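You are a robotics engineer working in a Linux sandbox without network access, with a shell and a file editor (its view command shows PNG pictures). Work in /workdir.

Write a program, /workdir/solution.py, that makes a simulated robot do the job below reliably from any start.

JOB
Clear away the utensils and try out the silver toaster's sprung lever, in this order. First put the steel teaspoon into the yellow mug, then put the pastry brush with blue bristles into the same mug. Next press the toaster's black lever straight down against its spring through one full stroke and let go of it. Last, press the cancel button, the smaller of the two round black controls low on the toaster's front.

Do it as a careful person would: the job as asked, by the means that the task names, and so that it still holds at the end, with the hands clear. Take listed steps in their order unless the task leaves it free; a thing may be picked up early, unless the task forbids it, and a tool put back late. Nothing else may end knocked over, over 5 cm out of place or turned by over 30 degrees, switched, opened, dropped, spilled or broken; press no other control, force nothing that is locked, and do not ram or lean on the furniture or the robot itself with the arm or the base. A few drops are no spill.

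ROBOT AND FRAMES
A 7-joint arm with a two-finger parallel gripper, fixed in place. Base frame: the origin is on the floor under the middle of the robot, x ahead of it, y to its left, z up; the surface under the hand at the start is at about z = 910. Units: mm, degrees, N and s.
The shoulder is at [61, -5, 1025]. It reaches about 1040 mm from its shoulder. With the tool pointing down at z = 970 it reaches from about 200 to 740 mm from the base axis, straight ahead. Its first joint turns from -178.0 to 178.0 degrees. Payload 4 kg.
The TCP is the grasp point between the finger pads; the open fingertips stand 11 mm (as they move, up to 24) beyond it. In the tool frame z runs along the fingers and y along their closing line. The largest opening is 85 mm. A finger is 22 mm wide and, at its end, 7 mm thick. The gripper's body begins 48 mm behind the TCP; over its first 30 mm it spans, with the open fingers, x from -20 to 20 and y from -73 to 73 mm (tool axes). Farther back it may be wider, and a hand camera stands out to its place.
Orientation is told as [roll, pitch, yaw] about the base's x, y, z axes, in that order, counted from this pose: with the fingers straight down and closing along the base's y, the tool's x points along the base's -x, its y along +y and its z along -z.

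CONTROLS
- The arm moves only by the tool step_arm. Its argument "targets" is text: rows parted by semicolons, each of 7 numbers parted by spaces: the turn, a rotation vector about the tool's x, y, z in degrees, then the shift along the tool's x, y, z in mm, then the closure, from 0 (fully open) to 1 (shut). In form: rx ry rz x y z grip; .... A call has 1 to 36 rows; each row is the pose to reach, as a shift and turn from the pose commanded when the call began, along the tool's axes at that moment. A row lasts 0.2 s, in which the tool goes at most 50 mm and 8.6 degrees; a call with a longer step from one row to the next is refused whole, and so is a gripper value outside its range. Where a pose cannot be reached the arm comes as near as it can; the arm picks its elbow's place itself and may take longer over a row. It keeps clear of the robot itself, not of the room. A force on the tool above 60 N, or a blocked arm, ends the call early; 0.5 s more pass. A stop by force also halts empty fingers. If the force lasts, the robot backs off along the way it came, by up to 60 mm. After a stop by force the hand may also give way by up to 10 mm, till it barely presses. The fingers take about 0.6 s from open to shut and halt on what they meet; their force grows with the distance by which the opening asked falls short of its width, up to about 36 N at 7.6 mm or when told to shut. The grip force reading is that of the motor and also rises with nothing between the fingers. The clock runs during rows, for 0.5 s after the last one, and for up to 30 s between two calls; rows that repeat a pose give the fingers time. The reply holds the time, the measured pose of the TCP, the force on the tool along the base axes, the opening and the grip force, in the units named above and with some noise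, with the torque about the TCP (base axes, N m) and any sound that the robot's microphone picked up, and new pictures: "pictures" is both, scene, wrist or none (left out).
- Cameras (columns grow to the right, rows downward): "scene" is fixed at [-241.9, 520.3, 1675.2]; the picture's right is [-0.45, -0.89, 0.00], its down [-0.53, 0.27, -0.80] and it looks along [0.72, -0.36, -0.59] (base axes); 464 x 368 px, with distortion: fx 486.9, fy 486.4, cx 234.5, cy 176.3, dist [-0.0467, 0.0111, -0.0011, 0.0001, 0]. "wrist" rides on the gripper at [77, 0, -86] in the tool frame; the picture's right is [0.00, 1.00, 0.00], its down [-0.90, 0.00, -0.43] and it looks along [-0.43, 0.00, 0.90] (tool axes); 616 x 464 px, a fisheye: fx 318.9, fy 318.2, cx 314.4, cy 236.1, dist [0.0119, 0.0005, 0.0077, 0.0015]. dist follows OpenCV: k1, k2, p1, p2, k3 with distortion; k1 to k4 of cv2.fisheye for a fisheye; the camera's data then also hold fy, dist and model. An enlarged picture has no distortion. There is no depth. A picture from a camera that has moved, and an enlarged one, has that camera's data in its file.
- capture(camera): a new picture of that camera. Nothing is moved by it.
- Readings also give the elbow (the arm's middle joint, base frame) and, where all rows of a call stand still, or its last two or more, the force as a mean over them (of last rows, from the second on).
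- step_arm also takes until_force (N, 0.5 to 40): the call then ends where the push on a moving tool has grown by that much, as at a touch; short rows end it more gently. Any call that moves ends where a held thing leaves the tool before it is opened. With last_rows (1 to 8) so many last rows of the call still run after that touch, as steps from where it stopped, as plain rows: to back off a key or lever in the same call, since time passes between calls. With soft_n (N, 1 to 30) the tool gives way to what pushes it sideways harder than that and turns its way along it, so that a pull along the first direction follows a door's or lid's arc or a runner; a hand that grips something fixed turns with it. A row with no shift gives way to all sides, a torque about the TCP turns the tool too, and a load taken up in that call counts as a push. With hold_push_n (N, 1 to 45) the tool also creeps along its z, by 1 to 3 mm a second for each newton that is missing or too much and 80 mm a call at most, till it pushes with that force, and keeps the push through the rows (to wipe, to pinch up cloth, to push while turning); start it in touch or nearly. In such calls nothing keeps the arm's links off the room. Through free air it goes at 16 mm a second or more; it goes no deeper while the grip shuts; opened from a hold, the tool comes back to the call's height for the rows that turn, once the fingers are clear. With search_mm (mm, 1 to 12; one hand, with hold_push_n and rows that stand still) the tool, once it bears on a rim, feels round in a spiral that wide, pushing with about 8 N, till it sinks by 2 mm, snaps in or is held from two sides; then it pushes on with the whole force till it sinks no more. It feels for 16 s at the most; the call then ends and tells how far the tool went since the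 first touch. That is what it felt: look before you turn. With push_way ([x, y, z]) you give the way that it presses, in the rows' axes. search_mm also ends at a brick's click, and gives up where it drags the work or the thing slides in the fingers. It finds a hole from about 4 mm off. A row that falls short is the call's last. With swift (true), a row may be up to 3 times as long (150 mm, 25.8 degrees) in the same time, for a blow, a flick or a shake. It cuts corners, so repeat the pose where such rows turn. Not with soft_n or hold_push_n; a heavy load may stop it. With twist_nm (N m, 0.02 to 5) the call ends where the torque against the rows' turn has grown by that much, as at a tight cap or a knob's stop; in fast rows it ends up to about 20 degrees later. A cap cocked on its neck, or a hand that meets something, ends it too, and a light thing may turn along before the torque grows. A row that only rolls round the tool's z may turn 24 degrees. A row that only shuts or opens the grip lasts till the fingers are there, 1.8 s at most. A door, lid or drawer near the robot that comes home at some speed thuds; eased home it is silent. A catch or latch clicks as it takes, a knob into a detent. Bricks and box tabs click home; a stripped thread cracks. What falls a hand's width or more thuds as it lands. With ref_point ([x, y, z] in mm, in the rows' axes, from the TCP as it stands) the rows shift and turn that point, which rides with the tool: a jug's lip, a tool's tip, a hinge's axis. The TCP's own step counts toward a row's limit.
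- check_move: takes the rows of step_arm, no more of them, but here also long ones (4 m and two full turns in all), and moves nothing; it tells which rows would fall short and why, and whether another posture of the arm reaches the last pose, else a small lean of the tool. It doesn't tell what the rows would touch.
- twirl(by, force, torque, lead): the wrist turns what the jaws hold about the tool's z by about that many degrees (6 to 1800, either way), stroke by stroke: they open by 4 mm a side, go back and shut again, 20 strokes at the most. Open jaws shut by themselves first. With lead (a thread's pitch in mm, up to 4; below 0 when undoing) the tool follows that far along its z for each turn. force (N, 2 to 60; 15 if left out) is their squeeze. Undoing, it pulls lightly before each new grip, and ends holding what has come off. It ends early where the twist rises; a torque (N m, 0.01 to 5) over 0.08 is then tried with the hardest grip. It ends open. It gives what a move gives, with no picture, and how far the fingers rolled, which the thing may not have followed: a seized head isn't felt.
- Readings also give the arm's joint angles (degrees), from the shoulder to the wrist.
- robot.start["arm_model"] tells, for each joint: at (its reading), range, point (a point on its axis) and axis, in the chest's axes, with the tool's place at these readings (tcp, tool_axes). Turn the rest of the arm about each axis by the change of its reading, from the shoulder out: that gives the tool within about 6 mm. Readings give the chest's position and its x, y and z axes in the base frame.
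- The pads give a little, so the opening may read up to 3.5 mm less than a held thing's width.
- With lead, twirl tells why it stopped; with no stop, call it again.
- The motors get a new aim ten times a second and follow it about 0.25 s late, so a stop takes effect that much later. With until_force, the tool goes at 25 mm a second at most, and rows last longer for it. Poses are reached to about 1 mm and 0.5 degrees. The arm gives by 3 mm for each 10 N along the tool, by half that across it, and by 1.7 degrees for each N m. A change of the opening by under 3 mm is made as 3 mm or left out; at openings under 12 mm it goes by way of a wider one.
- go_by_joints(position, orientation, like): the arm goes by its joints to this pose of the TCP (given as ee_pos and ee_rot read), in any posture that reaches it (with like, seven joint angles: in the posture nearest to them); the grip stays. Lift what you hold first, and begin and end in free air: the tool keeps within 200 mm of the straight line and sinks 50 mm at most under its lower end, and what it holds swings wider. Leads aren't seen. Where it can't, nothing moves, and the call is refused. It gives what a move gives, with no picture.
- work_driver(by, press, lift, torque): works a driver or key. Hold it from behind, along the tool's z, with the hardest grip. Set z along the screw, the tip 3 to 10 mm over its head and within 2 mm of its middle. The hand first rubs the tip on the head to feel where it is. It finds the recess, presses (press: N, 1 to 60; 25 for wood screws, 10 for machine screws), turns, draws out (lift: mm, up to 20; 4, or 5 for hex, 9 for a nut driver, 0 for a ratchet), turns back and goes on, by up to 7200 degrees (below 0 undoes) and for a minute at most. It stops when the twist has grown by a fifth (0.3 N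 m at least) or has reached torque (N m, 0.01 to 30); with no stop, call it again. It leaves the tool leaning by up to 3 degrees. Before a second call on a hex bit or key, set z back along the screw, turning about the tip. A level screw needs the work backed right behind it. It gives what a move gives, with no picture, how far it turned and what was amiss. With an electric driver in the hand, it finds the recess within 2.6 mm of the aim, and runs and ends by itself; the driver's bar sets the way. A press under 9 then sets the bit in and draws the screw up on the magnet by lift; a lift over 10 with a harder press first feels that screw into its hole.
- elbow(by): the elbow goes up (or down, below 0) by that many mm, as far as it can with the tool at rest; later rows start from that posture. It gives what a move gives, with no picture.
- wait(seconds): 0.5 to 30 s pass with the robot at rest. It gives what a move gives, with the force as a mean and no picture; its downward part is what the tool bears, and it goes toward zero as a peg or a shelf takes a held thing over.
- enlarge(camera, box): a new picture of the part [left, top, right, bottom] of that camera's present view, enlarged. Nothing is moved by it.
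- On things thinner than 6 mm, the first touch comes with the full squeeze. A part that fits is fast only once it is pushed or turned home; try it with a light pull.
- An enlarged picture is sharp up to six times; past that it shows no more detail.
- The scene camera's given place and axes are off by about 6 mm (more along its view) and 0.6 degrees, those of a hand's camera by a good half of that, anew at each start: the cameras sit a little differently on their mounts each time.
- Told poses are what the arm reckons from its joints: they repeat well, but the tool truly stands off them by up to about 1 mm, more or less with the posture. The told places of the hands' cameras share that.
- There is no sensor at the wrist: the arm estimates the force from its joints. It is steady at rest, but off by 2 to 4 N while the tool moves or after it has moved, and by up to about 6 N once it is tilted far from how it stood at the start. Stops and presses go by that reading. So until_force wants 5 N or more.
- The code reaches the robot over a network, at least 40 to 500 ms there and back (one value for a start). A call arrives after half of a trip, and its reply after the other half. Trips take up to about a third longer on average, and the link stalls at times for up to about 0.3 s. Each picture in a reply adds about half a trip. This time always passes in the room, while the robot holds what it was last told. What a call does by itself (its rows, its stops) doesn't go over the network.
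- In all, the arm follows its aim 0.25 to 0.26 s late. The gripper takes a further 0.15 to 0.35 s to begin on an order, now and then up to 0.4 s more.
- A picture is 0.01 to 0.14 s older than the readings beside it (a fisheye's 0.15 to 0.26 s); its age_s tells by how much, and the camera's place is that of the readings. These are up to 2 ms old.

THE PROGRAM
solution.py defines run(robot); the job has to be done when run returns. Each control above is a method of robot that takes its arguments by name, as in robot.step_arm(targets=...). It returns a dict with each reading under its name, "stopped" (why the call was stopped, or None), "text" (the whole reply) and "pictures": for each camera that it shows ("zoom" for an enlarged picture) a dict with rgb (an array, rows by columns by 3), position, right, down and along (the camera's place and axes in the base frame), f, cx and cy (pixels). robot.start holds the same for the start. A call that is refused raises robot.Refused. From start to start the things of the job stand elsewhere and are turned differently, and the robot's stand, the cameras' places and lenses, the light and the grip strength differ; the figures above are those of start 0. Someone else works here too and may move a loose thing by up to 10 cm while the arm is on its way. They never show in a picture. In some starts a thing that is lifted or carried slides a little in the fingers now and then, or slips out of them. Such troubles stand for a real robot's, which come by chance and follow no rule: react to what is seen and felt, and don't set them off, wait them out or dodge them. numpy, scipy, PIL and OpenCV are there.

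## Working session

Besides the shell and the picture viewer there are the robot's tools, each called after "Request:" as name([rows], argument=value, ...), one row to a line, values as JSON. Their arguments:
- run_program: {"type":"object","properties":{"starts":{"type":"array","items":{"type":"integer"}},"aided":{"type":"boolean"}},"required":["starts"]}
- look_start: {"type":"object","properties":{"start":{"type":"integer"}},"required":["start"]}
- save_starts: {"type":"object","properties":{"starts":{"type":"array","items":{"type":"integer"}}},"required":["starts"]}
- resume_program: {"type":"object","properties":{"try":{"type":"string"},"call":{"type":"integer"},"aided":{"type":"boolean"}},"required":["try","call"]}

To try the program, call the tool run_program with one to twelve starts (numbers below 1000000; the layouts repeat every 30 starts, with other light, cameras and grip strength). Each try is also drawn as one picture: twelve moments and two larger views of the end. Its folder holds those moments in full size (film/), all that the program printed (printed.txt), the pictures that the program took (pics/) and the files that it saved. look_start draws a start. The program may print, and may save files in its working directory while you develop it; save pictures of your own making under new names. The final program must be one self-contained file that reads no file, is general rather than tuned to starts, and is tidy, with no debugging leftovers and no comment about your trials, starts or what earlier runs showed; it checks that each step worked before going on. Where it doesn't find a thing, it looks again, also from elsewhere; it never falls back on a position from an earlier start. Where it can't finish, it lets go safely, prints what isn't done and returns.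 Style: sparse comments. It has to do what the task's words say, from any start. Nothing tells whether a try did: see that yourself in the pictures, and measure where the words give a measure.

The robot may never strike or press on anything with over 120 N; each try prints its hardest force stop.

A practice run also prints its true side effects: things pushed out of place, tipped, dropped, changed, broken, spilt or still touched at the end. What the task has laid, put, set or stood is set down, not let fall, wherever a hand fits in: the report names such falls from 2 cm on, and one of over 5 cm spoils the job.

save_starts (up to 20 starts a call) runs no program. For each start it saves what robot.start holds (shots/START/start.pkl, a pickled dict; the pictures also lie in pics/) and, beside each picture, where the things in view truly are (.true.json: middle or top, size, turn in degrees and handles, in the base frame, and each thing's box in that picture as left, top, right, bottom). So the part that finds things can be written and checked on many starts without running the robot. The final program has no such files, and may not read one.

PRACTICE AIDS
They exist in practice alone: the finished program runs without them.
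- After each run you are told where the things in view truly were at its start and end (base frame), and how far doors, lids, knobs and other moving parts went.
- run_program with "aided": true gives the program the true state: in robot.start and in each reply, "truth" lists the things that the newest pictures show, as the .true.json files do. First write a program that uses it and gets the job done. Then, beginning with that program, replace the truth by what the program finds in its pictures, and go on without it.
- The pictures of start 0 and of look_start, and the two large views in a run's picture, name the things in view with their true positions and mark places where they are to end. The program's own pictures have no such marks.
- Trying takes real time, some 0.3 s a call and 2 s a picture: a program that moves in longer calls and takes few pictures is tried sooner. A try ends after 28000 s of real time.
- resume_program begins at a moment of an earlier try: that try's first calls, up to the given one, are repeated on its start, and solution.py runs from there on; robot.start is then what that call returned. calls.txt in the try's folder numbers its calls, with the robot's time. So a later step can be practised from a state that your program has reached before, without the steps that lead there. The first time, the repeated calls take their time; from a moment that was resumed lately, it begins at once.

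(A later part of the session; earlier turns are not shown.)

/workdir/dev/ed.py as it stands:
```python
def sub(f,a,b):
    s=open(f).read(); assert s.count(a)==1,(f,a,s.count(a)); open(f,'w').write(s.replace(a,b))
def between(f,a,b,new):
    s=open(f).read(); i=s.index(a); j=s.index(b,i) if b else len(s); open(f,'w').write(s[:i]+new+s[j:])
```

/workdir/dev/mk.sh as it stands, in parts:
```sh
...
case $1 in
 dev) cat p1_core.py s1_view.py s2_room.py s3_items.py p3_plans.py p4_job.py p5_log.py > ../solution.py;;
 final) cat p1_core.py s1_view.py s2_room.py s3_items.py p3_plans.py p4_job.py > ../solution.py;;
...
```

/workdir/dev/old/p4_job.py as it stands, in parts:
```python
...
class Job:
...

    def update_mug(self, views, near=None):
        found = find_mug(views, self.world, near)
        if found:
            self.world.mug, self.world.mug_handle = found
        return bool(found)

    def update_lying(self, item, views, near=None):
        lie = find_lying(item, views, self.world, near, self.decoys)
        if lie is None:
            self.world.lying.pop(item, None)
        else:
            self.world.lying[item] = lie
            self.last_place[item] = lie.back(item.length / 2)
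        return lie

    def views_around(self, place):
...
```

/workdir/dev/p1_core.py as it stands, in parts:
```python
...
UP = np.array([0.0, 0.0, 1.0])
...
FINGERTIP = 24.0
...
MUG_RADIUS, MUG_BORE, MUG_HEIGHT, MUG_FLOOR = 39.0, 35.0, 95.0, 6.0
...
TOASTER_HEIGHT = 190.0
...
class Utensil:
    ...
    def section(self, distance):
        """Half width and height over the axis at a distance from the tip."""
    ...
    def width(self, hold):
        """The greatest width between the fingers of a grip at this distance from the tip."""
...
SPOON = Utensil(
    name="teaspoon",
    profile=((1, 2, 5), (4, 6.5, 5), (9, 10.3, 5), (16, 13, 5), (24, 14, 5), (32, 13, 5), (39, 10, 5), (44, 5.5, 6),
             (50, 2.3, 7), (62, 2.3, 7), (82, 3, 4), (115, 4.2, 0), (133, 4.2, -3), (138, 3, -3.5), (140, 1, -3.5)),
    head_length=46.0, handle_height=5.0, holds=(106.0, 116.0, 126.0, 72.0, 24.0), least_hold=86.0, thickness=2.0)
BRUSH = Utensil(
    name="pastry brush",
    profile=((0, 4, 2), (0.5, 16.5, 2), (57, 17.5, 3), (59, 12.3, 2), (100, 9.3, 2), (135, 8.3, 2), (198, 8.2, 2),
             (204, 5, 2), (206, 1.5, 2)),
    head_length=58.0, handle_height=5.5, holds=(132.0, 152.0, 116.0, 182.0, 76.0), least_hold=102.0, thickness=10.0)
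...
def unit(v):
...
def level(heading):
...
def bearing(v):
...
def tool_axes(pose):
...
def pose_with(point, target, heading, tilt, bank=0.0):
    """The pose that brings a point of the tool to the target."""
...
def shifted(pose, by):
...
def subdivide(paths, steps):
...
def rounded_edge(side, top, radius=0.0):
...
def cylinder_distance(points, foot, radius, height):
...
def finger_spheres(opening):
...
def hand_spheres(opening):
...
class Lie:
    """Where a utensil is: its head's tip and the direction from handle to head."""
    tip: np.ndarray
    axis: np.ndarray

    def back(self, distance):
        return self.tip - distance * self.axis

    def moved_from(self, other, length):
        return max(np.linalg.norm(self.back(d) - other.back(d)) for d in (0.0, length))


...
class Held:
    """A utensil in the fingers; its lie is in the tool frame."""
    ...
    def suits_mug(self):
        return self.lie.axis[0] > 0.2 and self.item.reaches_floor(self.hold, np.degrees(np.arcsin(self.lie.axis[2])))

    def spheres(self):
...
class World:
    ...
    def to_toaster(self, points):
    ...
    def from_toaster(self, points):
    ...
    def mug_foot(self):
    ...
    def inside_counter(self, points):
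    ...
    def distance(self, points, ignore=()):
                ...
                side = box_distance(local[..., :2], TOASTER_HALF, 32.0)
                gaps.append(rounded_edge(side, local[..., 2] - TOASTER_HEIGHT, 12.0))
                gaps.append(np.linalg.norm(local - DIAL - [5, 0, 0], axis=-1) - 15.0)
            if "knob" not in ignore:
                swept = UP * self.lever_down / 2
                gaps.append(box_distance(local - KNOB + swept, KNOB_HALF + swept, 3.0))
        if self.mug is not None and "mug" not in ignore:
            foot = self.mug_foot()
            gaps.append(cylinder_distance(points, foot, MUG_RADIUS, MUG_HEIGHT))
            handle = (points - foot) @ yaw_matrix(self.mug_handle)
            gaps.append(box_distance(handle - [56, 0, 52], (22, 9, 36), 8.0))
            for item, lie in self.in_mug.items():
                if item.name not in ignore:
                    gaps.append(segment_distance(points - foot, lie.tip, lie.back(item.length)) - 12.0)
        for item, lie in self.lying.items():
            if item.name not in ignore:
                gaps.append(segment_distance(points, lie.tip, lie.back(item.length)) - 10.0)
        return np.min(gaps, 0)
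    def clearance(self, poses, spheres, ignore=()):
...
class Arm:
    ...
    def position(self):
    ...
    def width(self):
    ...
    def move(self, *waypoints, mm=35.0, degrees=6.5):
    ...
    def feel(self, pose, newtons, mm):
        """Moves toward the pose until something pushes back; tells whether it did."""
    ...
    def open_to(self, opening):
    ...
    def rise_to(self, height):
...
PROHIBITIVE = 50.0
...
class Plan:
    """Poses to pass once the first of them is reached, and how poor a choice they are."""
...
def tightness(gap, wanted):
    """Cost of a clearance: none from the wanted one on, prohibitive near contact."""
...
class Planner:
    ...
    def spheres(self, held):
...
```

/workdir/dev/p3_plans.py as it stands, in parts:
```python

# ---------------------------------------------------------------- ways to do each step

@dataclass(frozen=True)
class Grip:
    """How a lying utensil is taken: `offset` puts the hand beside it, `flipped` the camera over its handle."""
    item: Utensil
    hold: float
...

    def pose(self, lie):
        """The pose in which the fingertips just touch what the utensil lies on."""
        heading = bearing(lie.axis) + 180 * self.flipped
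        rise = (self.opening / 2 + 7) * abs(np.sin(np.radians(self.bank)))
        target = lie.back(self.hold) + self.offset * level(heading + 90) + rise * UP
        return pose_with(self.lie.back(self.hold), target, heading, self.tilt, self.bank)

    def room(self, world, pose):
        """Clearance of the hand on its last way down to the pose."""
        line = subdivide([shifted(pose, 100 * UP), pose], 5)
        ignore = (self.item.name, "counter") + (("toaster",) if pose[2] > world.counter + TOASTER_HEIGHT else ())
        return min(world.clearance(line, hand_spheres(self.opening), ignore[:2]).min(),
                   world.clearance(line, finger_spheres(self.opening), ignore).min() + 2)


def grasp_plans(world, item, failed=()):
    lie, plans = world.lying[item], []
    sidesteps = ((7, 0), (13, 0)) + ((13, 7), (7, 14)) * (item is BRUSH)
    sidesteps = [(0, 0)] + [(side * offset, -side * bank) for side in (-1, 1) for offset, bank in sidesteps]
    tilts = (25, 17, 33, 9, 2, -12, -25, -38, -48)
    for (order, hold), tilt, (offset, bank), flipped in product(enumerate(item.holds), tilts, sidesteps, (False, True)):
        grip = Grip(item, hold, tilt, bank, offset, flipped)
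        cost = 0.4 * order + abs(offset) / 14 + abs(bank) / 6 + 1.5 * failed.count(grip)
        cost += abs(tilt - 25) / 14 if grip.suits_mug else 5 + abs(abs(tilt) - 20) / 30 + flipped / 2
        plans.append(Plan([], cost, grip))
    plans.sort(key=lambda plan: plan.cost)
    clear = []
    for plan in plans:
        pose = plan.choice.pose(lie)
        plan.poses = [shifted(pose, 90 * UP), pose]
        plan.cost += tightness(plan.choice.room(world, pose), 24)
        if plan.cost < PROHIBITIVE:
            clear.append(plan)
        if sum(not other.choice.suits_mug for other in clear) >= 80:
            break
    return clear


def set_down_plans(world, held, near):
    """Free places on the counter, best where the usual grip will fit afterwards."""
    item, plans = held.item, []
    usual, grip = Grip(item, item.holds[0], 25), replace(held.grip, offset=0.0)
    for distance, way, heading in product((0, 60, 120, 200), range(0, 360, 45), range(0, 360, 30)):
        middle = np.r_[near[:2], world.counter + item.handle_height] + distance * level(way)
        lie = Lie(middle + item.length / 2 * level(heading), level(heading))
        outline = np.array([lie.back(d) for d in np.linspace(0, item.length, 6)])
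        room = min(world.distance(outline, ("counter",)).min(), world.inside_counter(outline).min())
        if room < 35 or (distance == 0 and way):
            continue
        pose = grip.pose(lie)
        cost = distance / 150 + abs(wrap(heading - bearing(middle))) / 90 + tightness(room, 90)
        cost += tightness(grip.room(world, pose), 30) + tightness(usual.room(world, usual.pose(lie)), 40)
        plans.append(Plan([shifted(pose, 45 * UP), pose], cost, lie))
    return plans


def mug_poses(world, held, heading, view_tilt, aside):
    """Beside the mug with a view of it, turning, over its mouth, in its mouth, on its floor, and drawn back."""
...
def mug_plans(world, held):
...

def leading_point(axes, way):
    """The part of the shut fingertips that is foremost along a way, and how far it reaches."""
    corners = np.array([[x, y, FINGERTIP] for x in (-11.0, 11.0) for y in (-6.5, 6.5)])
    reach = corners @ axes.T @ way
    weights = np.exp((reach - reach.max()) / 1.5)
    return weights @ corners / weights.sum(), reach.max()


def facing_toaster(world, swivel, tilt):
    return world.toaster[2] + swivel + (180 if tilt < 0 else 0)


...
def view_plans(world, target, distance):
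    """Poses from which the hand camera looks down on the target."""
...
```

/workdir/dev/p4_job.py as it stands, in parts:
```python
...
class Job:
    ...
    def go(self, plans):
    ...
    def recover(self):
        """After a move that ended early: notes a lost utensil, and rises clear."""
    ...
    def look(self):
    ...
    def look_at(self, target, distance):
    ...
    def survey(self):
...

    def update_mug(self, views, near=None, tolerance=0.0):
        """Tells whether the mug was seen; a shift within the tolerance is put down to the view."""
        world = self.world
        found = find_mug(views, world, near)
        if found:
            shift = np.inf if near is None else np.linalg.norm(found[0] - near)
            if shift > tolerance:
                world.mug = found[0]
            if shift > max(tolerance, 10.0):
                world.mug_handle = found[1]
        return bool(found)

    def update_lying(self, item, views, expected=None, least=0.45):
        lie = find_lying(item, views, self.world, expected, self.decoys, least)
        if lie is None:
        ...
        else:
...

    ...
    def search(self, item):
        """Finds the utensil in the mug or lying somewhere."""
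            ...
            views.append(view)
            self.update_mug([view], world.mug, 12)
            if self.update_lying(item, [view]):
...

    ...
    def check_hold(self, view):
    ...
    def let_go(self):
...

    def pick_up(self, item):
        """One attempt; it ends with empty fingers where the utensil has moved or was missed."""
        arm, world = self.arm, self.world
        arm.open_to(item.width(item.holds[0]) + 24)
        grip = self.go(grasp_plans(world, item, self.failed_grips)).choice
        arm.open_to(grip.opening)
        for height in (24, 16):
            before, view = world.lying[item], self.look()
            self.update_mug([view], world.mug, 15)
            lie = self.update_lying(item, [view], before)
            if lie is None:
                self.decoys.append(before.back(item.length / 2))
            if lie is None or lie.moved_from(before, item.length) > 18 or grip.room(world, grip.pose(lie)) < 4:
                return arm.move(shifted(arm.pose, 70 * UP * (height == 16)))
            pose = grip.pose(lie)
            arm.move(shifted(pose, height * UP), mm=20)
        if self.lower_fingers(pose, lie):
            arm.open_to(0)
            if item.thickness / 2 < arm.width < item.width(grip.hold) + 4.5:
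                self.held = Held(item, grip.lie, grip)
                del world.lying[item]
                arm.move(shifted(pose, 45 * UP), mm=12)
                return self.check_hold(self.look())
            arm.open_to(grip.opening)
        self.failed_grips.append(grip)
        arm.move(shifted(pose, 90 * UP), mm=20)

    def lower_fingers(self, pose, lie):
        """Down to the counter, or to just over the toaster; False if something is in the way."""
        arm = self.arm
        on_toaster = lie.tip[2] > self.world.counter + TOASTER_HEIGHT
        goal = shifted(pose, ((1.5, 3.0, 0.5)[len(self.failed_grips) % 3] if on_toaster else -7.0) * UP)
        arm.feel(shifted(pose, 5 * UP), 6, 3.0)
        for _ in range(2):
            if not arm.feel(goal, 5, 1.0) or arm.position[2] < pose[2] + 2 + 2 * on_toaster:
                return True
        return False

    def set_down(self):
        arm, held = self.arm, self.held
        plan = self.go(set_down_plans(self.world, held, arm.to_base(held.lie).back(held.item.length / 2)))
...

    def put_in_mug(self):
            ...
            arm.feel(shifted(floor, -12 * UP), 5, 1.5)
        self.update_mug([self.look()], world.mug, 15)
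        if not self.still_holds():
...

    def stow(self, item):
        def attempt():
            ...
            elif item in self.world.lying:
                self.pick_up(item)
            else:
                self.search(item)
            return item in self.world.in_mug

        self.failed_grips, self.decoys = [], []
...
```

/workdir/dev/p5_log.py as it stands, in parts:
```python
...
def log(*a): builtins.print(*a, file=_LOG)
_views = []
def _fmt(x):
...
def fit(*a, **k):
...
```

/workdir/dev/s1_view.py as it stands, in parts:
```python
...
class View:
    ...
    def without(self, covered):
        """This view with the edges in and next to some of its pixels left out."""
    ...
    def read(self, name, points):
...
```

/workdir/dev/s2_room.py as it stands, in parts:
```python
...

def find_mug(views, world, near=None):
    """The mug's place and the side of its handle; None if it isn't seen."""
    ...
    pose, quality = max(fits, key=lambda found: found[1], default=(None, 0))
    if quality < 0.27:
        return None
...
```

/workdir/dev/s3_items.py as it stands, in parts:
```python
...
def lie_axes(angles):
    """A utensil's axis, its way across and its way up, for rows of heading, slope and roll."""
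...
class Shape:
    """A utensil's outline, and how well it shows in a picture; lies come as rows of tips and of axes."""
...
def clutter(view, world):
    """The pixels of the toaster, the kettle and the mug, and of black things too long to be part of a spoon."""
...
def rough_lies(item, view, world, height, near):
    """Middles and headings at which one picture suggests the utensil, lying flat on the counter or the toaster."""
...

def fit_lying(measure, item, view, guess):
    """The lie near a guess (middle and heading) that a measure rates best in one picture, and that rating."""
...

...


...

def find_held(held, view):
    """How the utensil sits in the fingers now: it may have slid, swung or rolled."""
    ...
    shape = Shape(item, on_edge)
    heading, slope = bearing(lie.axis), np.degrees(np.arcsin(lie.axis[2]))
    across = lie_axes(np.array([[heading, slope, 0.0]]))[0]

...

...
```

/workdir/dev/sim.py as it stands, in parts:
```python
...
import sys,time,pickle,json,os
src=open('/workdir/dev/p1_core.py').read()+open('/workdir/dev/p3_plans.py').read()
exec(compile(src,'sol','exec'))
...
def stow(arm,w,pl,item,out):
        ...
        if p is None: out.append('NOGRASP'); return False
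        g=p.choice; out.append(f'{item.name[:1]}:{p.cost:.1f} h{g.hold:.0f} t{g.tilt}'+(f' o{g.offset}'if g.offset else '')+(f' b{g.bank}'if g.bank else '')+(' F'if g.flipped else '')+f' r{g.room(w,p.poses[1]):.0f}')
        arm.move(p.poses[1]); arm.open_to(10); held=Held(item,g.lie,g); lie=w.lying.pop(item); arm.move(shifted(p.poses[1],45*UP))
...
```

```bash
cd /workdir/dev; python - <<'E'
from ed import *
# mug updates
sub('s2_room.py','def find_mug(views, world, near=None):','def find_mug(views, world, near, least):')
sub('s2_room.py','if quality < 0.27:','if quality < least:')
between('p4_job.py','    def update_mug(','    def update_lying','''    def update_mug(self, views, near=None):
        world, found = self.world, find_mug(views, self.world, near, 0.33)
        if found:
            if near is None or np.linalg.norm(found[0] - near) > 10:
                world.mug_handle = found[1]
            world.mug = found[0]
        return bool(found)

    def notice_mug(self, view, least=0.52):
        """In a picture taken for another purpose, only a clear move of the mug counts."""
        found = find_mug([view], self.world, self.world.mug, least)
        if found and np.linalg.norm(found[0] - self.world.mug) > 14:
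            self.world.mug, self.world.mug_handle = found

''')
s=open('p4_job.py').read()
s=s.replace('self.update_mug([view], world.mug, 12)','self.notice_mug(view)').replace('self.update_mug([view], world.mug, 15)','self.notice_mug(view)').replace('self.update_mug([self.look()], world.mug, 15)','self.notice_mug(self.look(), 0.35)')
open('p4_job.py','w').write(s)

# leaning lies
sub('p1_core.py','''    """Where a utensil is: its head's tip and the direction from handle to head."""
    tip: np.ndarray
    axis: np.ndarray
''','''    """Where a utensil is: its head's tip and the direction from handle to head."""
    tip: np.ndarray
    axis: np.ndarray
    leaning: bool = False

    @property
    def slope(self):
        return np.degrees(np.arcsin(np.clip(self.axis[2], -1, 1)))
''')
sub('p1_core.py','np.degrees(np.arcsin(self.lie.axis[2])))','self.lie.slope)')
sub('s3_items.py','bearing(lie.axis), np.degrees(np.arcsin(lie.axis[2]))','bearing(lie.axis), lie.slope')
sub('p1_core.py','''            gaps.append(cylinder_distance(points, foot, MUG_RADIUS, MUG_HEIGHT))
''','''            bore = MUG_BORE - np.linalg.norm(points[..., :2] - self.mug, axis=-1) if "mouth" in ignore else -np.inf
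            radius = np.linalg.norm(points[..., :2] - self.mug, axis=-1)
            gaps.append(rounded_edge(np.maximum(radius - MUG_RADIUS, bore), points[..., 2] - foot[2] - MUG_HEIGHT))
''')
sub('p1_core.py','''            bore = MUG_BORE - np.linalg.norm(points[..., :2] - self.mug, axis=-1) if "mouth" in ignore else -np.inf
            radius = np.linalg.norm(points[..., :2] - self.mug, axis=-1)
            gaps.append(rounded_edge(np.maximum(radius - MUG_RADIUS, bore), points[..., 2] - foot[2] - MUG_HEIGHT))
''','''            radius = np.linalg.norm(points[..., :2] - self.mug, axis=-1)
            wall = np.maximum(radius - MUG_RADIUS, MUG_BORE - radius if "mouth" in ignore else -np.inf)
            gaps.append(rounded_edge(wall, points[..., 2] - foot[2] - MUG_HEIGHT))
''')
between('p3_plans.py','    def pose(self, lie):','def set_down_plans','''    def pose(self, lie):
        """The pose in which the fingertips would just touch a surface under the utensil."""
        heading, slope = (bearing(lie.axis) + 180, -lie.slope) if self.flipped else (bearing(lie.axis), lie.slope)
        rise = (self.opening / 2 + 7) * abs(np.sin(np.radians(self.bank)))
        target = lie.back(self.hold) + self.offset * level(heading + 90) + rise * UP
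        return pose_with(self.lie.back(self.hold), target, heading, self.tilt + slope, self.bank)

    def room(self, world, lie):
        """Clearance of the hand on its last way down to the utensil."""
        pose, ignore = self.pose(lie), (self.item.name, "counter", "mouth")
        line = subdivide([shifted(pose, 100 * UP), pose], 5)
        support = ("toaster",) * bool(lie.back(self.hold)[2] > world.counter + TOASTER_HEIGHT)
        return min(world.clearance(line, hand_spheres(self.opening), ignore[:1 if lie.leaning else 2]).min(),
                   world.clearance(line, finger_spheres(self.opening), ignore + support).min() + 2)


def grasp_plans(world, item, failed=()):
    lie, plans = world.lying[item], []
    sidesteps = ((7, 0), (13, 0)) + ((13, 7), (7, 14)) * (item is BRUSH)
    sidesteps = [(0, 0)] + [(side * offset, -side * bank) for side in (-1, 1) for offset, bank in sidesteps]
    tilts = (25, 17, 33, 9, 2, -12, -25, -38, -48)
    for (order, hold), tilt, (offset, bank), flipped in product(enumerate(item.holds), tilts, sidesteps, (False, True)):
        grip = Grip(item, hold, tilt, bank, offset, flipped)
        cost = 0.4 * order + abs(offset) / 14 + abs(bank) / 6 + 1.5 * failed.count(grip)
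        cost += abs(tilt - 25) / 14 if grip.suits_mug else 5 + abs(abs(tilt) - 20) / 30 + flipped / 2
        plans.append(Plan([], cost, grip))
    plans.sort(key=lambda plan: plan.cost)
    clear = []
    for plan in plans:
        pose = plan.choice.pose(lie)
        if -62 < pose[4] < 50:
            plan.poses = [shifted(pose, 90 * UP), pose]
            plan.cost += tightness(plan.choice.room(world, lie), 24)
            if plan.cost < PROHIBITIVE:
                clear.append(plan)
        if sum(not other.choice.suits_mug for other in clear) >= 80:
            break
    return clear


def leading_point(axes, way):
    """The part of the shut fingertips that is foremost along a way, and how far it reaches."""
    corners = np.array([[x, y, FINGERTIP] for x in (-11.0, 11.0) for y in (-6.5, 6.5)])
    reach = corners @ axes.T @ way
    weights = np.exp((reach - reach.max()) / 1.5)
    return weights @ corners / weights.sum(), reach.max()


def drag_plans(world, item, failed=()):
    """Ways to draw a utensil that no grip fits into the open, with the shut fingertips pressed on it."""
    lie, plans, ignore = world.lying[item], [], (item.name, "counter")
    outline = np.array([lie.back(d) for d in np.linspace(0, item.length, 8)])
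    spots = (item.length / 2, item.head_length / 2, item.length - 25)
    for way in range(0, 360, 20):
        slide = DRAG * level(way)
        gaps = [world.distance(outline + part * slide, ignore).min() for part in (0, 0.2, 0.6, 1)]
        if min(gaps) < min(gaps[0] - 2, 15) or world.inside_counter(outline + slide).min() < 30:
            continue
        for (order, spot), swivel, tilt in product(enumerate(spots), (0, -40, 40, -75, 75), (-16, -26, -38)):
            tip = leading_point(tool_axes([0, 0, 0, way + swivel, tilt, 0]), -UP)[0]
            touch = pose_with(tip, lie.back(spot) + 0.4 * item.section(spot)[0] * level(way), way + swivel, tilt)
            poses = [shifted(touch, 70 * UP + slide / 3), shifted(touch, 20 * UP), touch, shifted(touch, slide)]
            line = subdivide(poses, 3)
            gap = min(world.clearance(line, hand_spheres(0), ignore).min(),
                      world.clearance(line, finger_spheres(0), ignore).min() + 3)
            cost = 0.3 * order + abs(swivel) / 90 + tightness(gap, 16) + 4 * max(1 - gaps[-1] / 100, 0)
            plans.append(Plan(poses, cost + 1.5 * failed.count(spot), spot))
    return plans


''')
between('p3_plans.py','''def leading_point(axes, way):
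    """The part of the shut fingertips that is foremost along a way, and how far it reaches."""
    corners = np.array([[x, y, FINGERTIP] for x in (-11.0, 11.0) for y in (-6.5, 6.5)])
    reach = corners @ axes.T @ way
    weights = np.exp((reach - reach.max()) / 1.5)
    return weights @ corners / weights.sum(), reach.max()


def facing_toaster''','def facing_toaster','')
sub('p3_plans.py','tightness(grip.room(world, pose), 30) + tightness(usual.room(world, usual.pose(lie)), 40)','tightness(grip.room(world, lie), 30) + tightness(usual.room(world, lie), 40)')
sub('p3_plans.py','''# ---------------------------------------------------------------- ways to do each step

''','''# ---------------------------------------------------------------- ways to do each step

DRAG = 75.0


''')
between('p4_job.py','    def pick_up(self, item):','    def set_down','''    def pick_up(self, item):
        """One attempt; it ends with empty fingers where the utensil has moved or was missed."""
        arm, world = self.arm, self.world
        arm.open_to(item.width(item.holds[0]) + 24)
        grip = self.go(grasp_plans(world, item, self.failed_grips)).choice
        arm.open_to(grip.opening)
        for height in (24, 16):
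            before, lie = world.lying[item], self.confirm(item)
            if lie is None or lie.moved_from(before, item.length) > 18 or grip.room(world, lie) < 4:
                return arm.move(shifted(arm.pose, 70 * UP * (height == 16)))
            pose = grip.pose(lie)
            arm.move(shifted(pose, height * UP), mm=20)
        if self.lower_fingers(pose, lie):
            deeper = (arm.position - pose[:3]) @ tool_axes(pose) * [1, 0, 1] * lie.leaning
            arm.open_to(0)
            if item.thickness / 2 < arm.width < item.width(grip.hold) + 4.5:
                self.held = Held(item, Lie(grip.lie.tip - deeper, grip.lie.axis), grip)
                del world.lying[item]
                self.lift(lie)
                return self.check_hold(self.look())
            arm.open_to(grip.opening)
        self.failed_grips.append(grip)
        arm.move(shifted(pose, 90 * UP), mm=20)
        if lie.leaning:
            del world.lying[item]

    def confirm(self, item):
        """Looks at the utensil again from close by; None if it is not there."""
        before, view = self.world.lying[item], self.look()
        self.notice_mug(view)
        lie = self.update_lying(item, [view], before)
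        if lie is None:
            self.decoys.append(before.back(item.length / 2))
        return lie

    def lower_fingers(self, pose, lie):
        """Down to the counter, to just over the toaster or round a leaning handle; False if something is in the way."""
        arm = self.arm
        goal, leeway = shifted(pose, -7 * UP), 2.0
        if lie.leaning:
            goal, leeway = shifted(pose, 7 * tool_axes(pose)[:, 2]), 4.0
        elif lie.tip[2] > self.world.counter + TOASTER_HEIGHT:
            goal, leeway = shifted(pose, (1.5, 3.0, 0.5)[len(self.failed_grips) % 3] * UP), 4.0
        arm.feel(shifted(pose, 5 * UP), 6, 3.0)
        return any(not arm.feel(goal, 5, 1.0) or arm.position[2] < pose[2] + leeway for _ in range(2))

    def lift(self, lie):
        """Straight up, or along the utensil where it stands in something, until it is clear."""
        way = lie.axis * np.sign(lie.slope) if abs(lie.slope) > 50 else UP
        poses = [shifted(self.arm.pose, distance * way) for distance in range(45, 210, 15)]
        clear = self.world.clearance(poses, self.held.spheres()) > 10 if lie.leaning else [True]
        self.arm.move(poses[np.argmax(clear)], mm=12)

    def drag_clear(self, item):
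        arm, world = self.arm, self.world
        before = world.lying[item]
        self.go(view_plans(world, before.back(item.length / 2), 240))
        lie = self.confirm(item)
        if lie is None or lie.moved_from(before, item.length) > 18:
            return
        arm.open_to(0)
        plan = self.go(drag_plans(world, item, self.failed_grips))
        _, over, touch, end = plan.poses
        self.failed_grips.append(plan.choice)
        del world.lying[item]
        arm.move(over, mm=12)
        arm.feel(shifted(touch, -9 * UP), 5, 1.0)
        pressed = shifted(arm.pose, -2 * UP)
        arm.move(pressed, pressed + end - touch, mm=5)
        arm.move(shifted(arm.pose, 70 * UP), mm=20)

''')
sub('p4_job.py','''                self.pick_up(item)
            else:''','''                try:
                    self.pick_up(item)
                except Blocked:
                    self.drag_clear(item)
            else:''')
sub('sim.py',"g.room(w,p.poses[1])","g.room(w,w.lying[item])")

between('s3_items.py','def fit_lying','def find_held','''def fit_lie(measure, item, views, guess, spread, sweep=1500, rounds=20):
    """The lie near a guess (middle, heading, slope, roll) that a measure rates best, and that rating."""
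    def frames(values):
        axes = lie_axes(values[:, 3:])
        return values[:, :3] + item.length / 2 * axes[:, :, 0], axes

    def score(values):
        return np.mean([measure(view, *frames(values)) for view in views], 0)

    values, quality = fit(score, guess, np.maximum(spread, 1e-3), sweep, rounds=rounds)
    tips, axes = frames(values[None])
    return quality, Lie(tips[0], axes[0, :, 0], leaning=spread[4] > 0)


def find_lying(item, views, world, expected=None, decoys=(), least=0.45):
    """Where the utensil lies, or None; places that have misled before count less."""
    shape, guesses, fits, flat = Shape(item), [], [], (12, 12, 0, 7, 0, 0)
    near = None if expected is None else expected.back(item.length / 2)
    if expected is not None and expected.leaning:
        guess = np.r_[near, bearing(expected.axis), expected.slope, 0]
        quality, lie = fit_lie(shape.visible_likeness, item, views, guess, (7, 7, 2, 5, 2, 180), 3000)
        return lie if quality > 0.3 else None
    if item is SPOON:
        views = [view.without(clutter(view, world)) for view in views]
    for view, height in product(views, (0.0, TOASTER_HEIGHT) if item is BRUSH else (0.0,)):
        guesses += [(match, guess, view) for match, guess in rough_lies(item, view, world, height, near)]
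    for match, guess, view in sorted(guesses, key=lambda guess: -guess[0])[:3 + len(views)]:
        quality, lie = fit_lie(shape.likeness, item, [view], np.r_[guess, 0, 0], flat)
        doubt = 0.15 * sum(np.linalg.norm(guess[:3] - decoy) < 30 for decoy in decoys)
        fits.append((0.65 * quality + 0.35 * match - doubt, lie))
    quality, lie = max(fits, key=lambda found: found[0], default=(0.0, None))
    if quality < least and expected is not None:
        # Where it is expected, the part of it that shows is enough.
        quality, lie = fit_lie(shape.visible_likeness, item, views, np.r_[near, bearing(expected.axis), 0, 0], flat)
    return lie if quality >= least else None


''')
E
cat > p6_stress.py <<'E'


# ---- stress test: drops of my own making round the mug and the toaster
def _true_lie(job, item):
    for v in _views[::-1][:3]:
        t = next((t for t in v['reading']['truth'] if t['name'] == item.name), None)
        if t:
            c, h = np.array(t['centre'], float), np.array(t['handles'][0], float)
            ax = unit(c - h); flat = level(t['yaw']); flat = flat * np.sign(flat @ ax + 1e-9)
            if abs(ax[2]) < 0.8: ax = flat * np.sqrt(1 - ax[2] ** 2) + ax[2] * UP
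            return Lie(c + ax * item.length / 2, ax, True)

def _take(job, item):
    for _ in range(10):
        try:
            if job.held is not None:
                if job.held.suits_mug: return True
                job.set_down()
            elif item in job.world.in_mug:
                l = job.world.in_mug.pop(item); job.world.lying[item] = Lie(l.tip + job.world.mug_foot(), l.axis, True)
            elif item in job.world.lying:
                try: job.pick_up(item)
                except Blocked: job.drag_clear(item)
            else:
                log('> drop', item.name)
                try: job.search(item)
                except Failure:
                    job.look_at(np.r_[job.last_place[item][:2], 950], 330)
                    l = _true_lie(job, item); log('> truthhelp', _fmt(l))
                    if l is None: return False
                    job.world.lying[item] = l
        except Interrupted: job.recover()
        except Failure as e: log('> giveup', e); return False

def _drop(job, item, rng):
    w, held = job.world, job.held
    kind = rng.choice(KINDS[item.name])
    if kind == 'mug':
        P = mug_poses(w, held, *job.go(mug_plans(w, held)).choice); s = rng.uniform(0.3, 1.7)
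        pose = P[int(s)] + (s % 1) * (P[int(s) + 1] - P[int(s)]); job.arm.move(shifted(pose, np.r_[rng.normal(0, 12, 2), 0]), mm=15, degrees=5)
    else:
        plans = []
        for _ in range(12):
            if kind == 'top': p = np.r_[rng.uniform(-130, 60), rng.uniform(-95, 95), rng.uniform(235, 260)]; hd = rng.uniform(-70, 70)
            elif kind == 'rim': p = w.to_toaster(w.mug_foot()) + np.r_[rng.normal(0, 18, 2), 125 + 45 * len(w.in_mug)]; hd = rng.uniform(-90, 90)
            else: p = np.r_[rng.uniform(-40, 20), rng.choice([-1, 1]) * rng.uniform(100, 118), 235]; hd = rng.normal(0, 5)
            pose = pose_with(held.lie.back(item.length / 2), w.from_toaster(p), w.toaster[2] + hd, held.grip.tilt + rng.normal(0, 5))
            plans.append(Plan([pose, pose], rng.uniform(0, 3) + tightness(w.clearance(pose, job.planner.spheres(held)), 25)))
        job.go(plans)
    log('> let', kind); job.let_go(); job.arm.open_to(50); job.arm.rise_to(job.arm.pose[2] + 30)

KINDS = {SPOON.name: ['mug', 'rim', 'rim', 'wall'], BRUSH.name: ['mug', 'rim', 'top', 'top', 'wall']}
def _run(robot):
    job = Job(robot); job.survey(); rng = np.random.default_rng(int(time.time() * 1000) % 100000)
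    for item in (SPOON, BRUSH):
        for k in range(5):
            job.failed_grips, job.decoys = [], []
            if not _take(job, item): break
            try: _drop(job, item, rng)
            except Interrupted: job.recover()
            except Failure as e: log('> nodrop', e)
        else:
            try: job.stow(item)
            except Failure as e: log('> giveup', e)
        if job.held: job.let_go()
E
sed -i 's/^ final)/ stress) cat p1_core.py s1_view.py s2_room.py s3_items.py p3_plans.py p4_job.py p5_log.py p6_stress.py > ..\/solution.py;;\n final)/' mk.sh; ./mk.sh stress; python sim.py 0 7 | cut -c1-200
```

```text
1956 ../solution.py
0 t:2.7 h106 t9 o-13 r14 | m:1.0 (110, 0, -55) j7=27 | p:0.0 h132 t25 r37 | m:0.5 (120, 0, -55) j7=50 | L:0.2 (0, -15) | B:1.0 (-15, -48) sw90 5s
7 t:6.4 h106 t-48 F r84 | set:0.4 | t:1.0 h116 t33 r72 | m:0.0 (90, 0, -55) j7=63 | p:0.0 h132 t25 r37 | m:0.0 (100, 0, -55) j7=56 | L:0.3 (0, -15) | B:0.6 (0, -48) sw65 13s
```

Request:
run_program(starts=[31,36,44,52], aided=true)

```text
start 31: the program ran to its end; ended at 1044 s after 521 calls; force stops 0; side effects: none; picture: runs/020_start31/film.png
truly, at the start (base frame, mm): teaspoon middle [450.0, 449.0, 917.0], turned 33.0 degrees; mug middle [432.0, -157.0, 957.0], turned 114.0 degrees; pastry brush middle [570.0, 250.0, 1105.0], turned 0.0 degrees; toaster lever middle [571.0, 250.0, 1036.0], slid to -0.0 (shut 0.0, open 76.0); toaster cancel button middle [465.0, 280.0, 948.0], slid to -0.0 (shut 0.0, open 2.0); toaster browning dial middle [462.0, 220.0, 948.0], turned to 100.0 degrees (shut 0.0, open 250.0); toaster middle [602.0, 250.0, 1005.0], turned -90.0 degrees; kettle lid middle [608.0, -236.0, 1125.0], turned to -0.0 degrees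 (shut 0.0, open 82.0)
truly, at the end (base frame, mm): teaspoon middle [417.0, -216.0, 983.0], turned 22.0 degrees; mug middle [431.0, -176.0, 957.0], turned 90.0 degrees; pastry brush middle [369.0, -211.0, 925.0], turned 68.0 degrees; kettle lid middle [608.0, -236.0, 1125.0], turned to -0.0 degrees (shut 0.0, open 82.0); kettle base middle [607.0, -232.0, 921.0], turned -80.0 degrees; kettle middle [612.0, -263.0, 1024.0], turned -80.0 degrees; kettle switch middle [521.0, -304.0, 948.0], turned to 0.0 degrees (shut 0.0, open 14.0); toaster middle [602.0, 250.0, 1005.0], turned -90.0 degrees; toaster cord middle [799.0, 126.0, 943.0]; toaster plug middle [838.0, 70.0, 1080.0], turned -90.0 degrees
truly, parts that move: toaster lever slides from 0 (shut) to 76 (open) mm: -0 at the start, -0 to -0 on the way, -0 at the end; toaster cancel button slides from 0 (shut) to 2 (open) mm: -0 at the start, -0 to -0 on the way, -0 at the end; toaster browning dial turns from 0 (shut) to 250 (open) degrees: 100 at the start, 100 to 100 on the way, 100 at the end; kettle lid turns from 0 (shut) to 82 (open) degrees: -0 at the start, -0 to -0 on the way, -0 at the end; kettle switch turns from 0 (shut) to 14 (open) degrees: 0 at the start, 0 to 0 on the way, 0 at the end

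start 36: the program ran to its end; ended at 706 s after 331 calls; force stops 0; side effects: none; picture: runs/020_start36/film.png
truly, at the start (base frame, mm): teaspoon middle [379.0, 166.0, 917.0], turned -49.0 degrees; mug middle [397.0, -280.0, 957.0], turned -155.0 degrees; pastry brush middle [620.0, 250.0, 1105.0], turned 0.0 degrees; toaster lever middle [621.0, 250.0, 1036.0], slid to -0.0 (shut 0.0, open 76.0); toaster cancel button middle [515.0, 280.0, 948.0], slid to -0.0 (shut 0.0, open 2.0); toaster browning dial middle [512.0, 220.0, 948.0], turned to 100.0 degrees (shut 0.0, open 250.0); toaster middle [652.0, 250.0, 1005.0], turned -90.0 degrees
truly, at the end (base frame, mm): teaspoon middle [617.0, 92.0, 918.0], turned -57.0 degrees; mug middle [397.0, -281.0, 957.0], turned -155.0 degrees; pastry brush middle [445.0, -268.0, 1009.0], turned -170.0 degrees; toaster lever middle [621.0, 250.0, 1036.0], slid to -0.0 (shut 0.0, open 76.0); toaster cancel button middle [515.0, 280.0, 948.0], slid to -0.0 (shut 0.0, open 2.0); kettle lid middle [658.0, -236.0, 1125.0], turned to -0.0 degrees (shut 0.0, open 82.0); kettle switch middle [571.0, -304.0, 948.0], turned to 0.0 degrees (shut 0.0, open 14.0); kettle middle [662.0, -263.0, 1024.0], turned -80.0 degrees; kettle base middle [657.0, -232.0, 921.0], turned -80.0 degrees
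truly, parts that move: toaster lever slides from 0 (shut) to 76 (open) mm: -0 at the start, -0 to -0 on the way, -0 at the end; toaster cancel button slides from 0 (shut) to 2 (open) mm: -0 at the start, -0 to -0 on the way, -0 at the end; toaster browning dial turns from 0 (shut) to 250 (open) degrees: 100 at the start, 100 to 100 on the way, 100 at the end; kettle lid turns from 0 (shut) to 82 (open) degrees: -0 at the start, -0 to -0 on the way, -0 at the end; kettle switch turns from 0 (shut) to 14 (open) degrees: 0 at the start, 0 to 0 on the way, 0 at the end; egg box lid turns from 0 (shut) to 150 (open) degrees: -0 at the start, -0 to -0 on the way, -0 at the end

start 44: the program ran to its end; ended at 456 s after 234 calls; force stops 0; side effects: none; picture: runs/020_start44/film.png
truly, at the start (base frame, mm): teaspoon middle [381.0, 355.0, 917.0], turned -154.0 degrees; mug middle [392.0, -249.0, 957.0], turned 29.0 degrees; pastry brush middle [620.0, 250.0, 1105.0], turned 0.0 degrees; toaster lever middle [621.0, 250.0, 1036.0], slid to -0.0 (shut 0.0, open 76.0); toaster cancel button middle [515.0, 280.0, 948.0], slid to -0.0 (shut 0.0, open 2.0); toaster browning dial middle [512.0, 220.0, 948.0], turned to 100.0 degrees (shut 0.0, open 250.0); kettle lid middle [658.0, -236.0, 1125.0], turned to -0.0 degrees (shut 0.0, open 82.0); toaster middle [652.0, 250.0, 1005.0], turned -90.0 degrees
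truly, at the end (base frame, mm): teaspoon middle [361.0, -374.0, 918.0], turned -28.0 degrees; mug middle [392.0, -249.0, 957.0], turned 29.0 degrees; pastry brush middle [366.0, -246.0, 1009.0], turned 59.0 degrees; toaster lever middle [621.0, 250.0, 1036.0], slid to -0.0 (shut 0.0, open 76.0); toaster cancel button middle [515.0, 280.0, 948.0], slid to -0.0 (shut 0.0, open 2.0); kettle lid middle [658.0, -236.0, 1125.0], turned to -0.0 degrees (shut 0.0, open 82.0); kettle switch middle [571.0, -304.0, 948.0], turned to 0.0 degrees (shut 0.0, open 14.0); kettle middle [662.0, -263.0, 1024.0], turned -80.0 degrees; kettle base middle [657.0, -232.0, 921.0], turned -80.0 degrees
truly, parts that move: toaster lever slides from 0 (shut) to 76 (open) mm: -0 at the start, -0 to -0 on the way, -0 at the end; toaster cancel button slides from 0 (shut) to 2 (open) mm: -0 at the start, -0 to -0 on the way, -0 at the end; toaster browning dial turns from 0 (shut) to 250 (open) degrees: 100 at the start, 100 to 100 on the way, 100 at the end; kettle lid turns from 0 (shut) to 82 (open) degrees: -0 at the start, -0 to -0 on the way, -0 at the end; kettle switch turns from 0 (shut) to 14 (open) degrees: 0 at the start, 0 to 0 on the way, 0 at the end

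start 52: the program ran to its end; ended at 719 s after 362 calls; force stops 0; side effects: none; picture: runs/020_start52/film.png
truly, at the start (base frame, mm): teaspoon middle [316.0, 248.0, 917.0], turned 121.0 degrees; mug middle [400.0, -176.0, 957.0], turned 124.0 degrees; pastry brush middle [570.0, 250.0, 1105.0], turned 0.0 degrees; toaster lever middle [571.0, 250.0, 1036.0], slid to -0.0 (shut 0.0, open 76.0); toaster cancel button middle [465.0, 280.0, 948.0], slid to -0.0 (shut 0.0, open 2.0); toaster browning dial middle [462.0, 220.0, 948.0], turned to 100.0 degrees (shut 0.0, open 250.0)
truly, at the end (base frame, mm): teaspoon middle [421.0, -201.0, 1007.0], turned 71.0 degrees; mug middle [400.0, -176.0, 957.0], turned 124.0 degrees; pastry brush middle [661.0, 122.0, 916.0], turned -3.0 degrees; toaster lever middle [571.0, 250.0, 1036.0], slid to -0.0 (shut 0.0, open 76.0); toaster cord middle [799.0, 126.0, 943.0]; toaster plug middle [838.0, 70.0, 1080.0], turned -90.0 degrees; toaster middle [602.0, 250.0, 1005.0], turned -90.0 degrees; toaster browning dial middle [462.0, 220.0, 948.0], turned to 100.0 degrees (shut 0.0, open 250.0); kettle base middle [607.0, -232.0, 921.0], turned -80.0 degrees; kettle middle [612.0, -263.0, 1024.0], turned -80.0 degrees; kettle switch middle [521.0, -304.0, 948.0], turned to 0.0 degrees (shut 0.0, open 14.0)
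truly, parts that move: toaster lever slides from 0 (shut) to 76 (open) mm: -0 at the start, -0 to -0 on the way, -0 at the end; toaster cancel button slides from 0 (shut) to 2 (open) mm: -0 at the start, -0 to -0 on the way, -0 at the end; toaster browning dial turns from 0 (shut) to 250 (open) degrees: 100 at the start, 100 to 100 on the way, 100 at the end; kettle lid turns from 0 (shut) to 82 (open) degrees: -0 at the start, -0 to -0 on the way, -0 at the end; kettle switch turns from 0 (shut) to 14 (open) degrees: 0 at the start, 0 to 0 on the way, 0 at the end; egg box lid turns from 0 (shut) to 150 (open) degrees: -0 at the start, -0 to -0 on the way, -0 at the end
```

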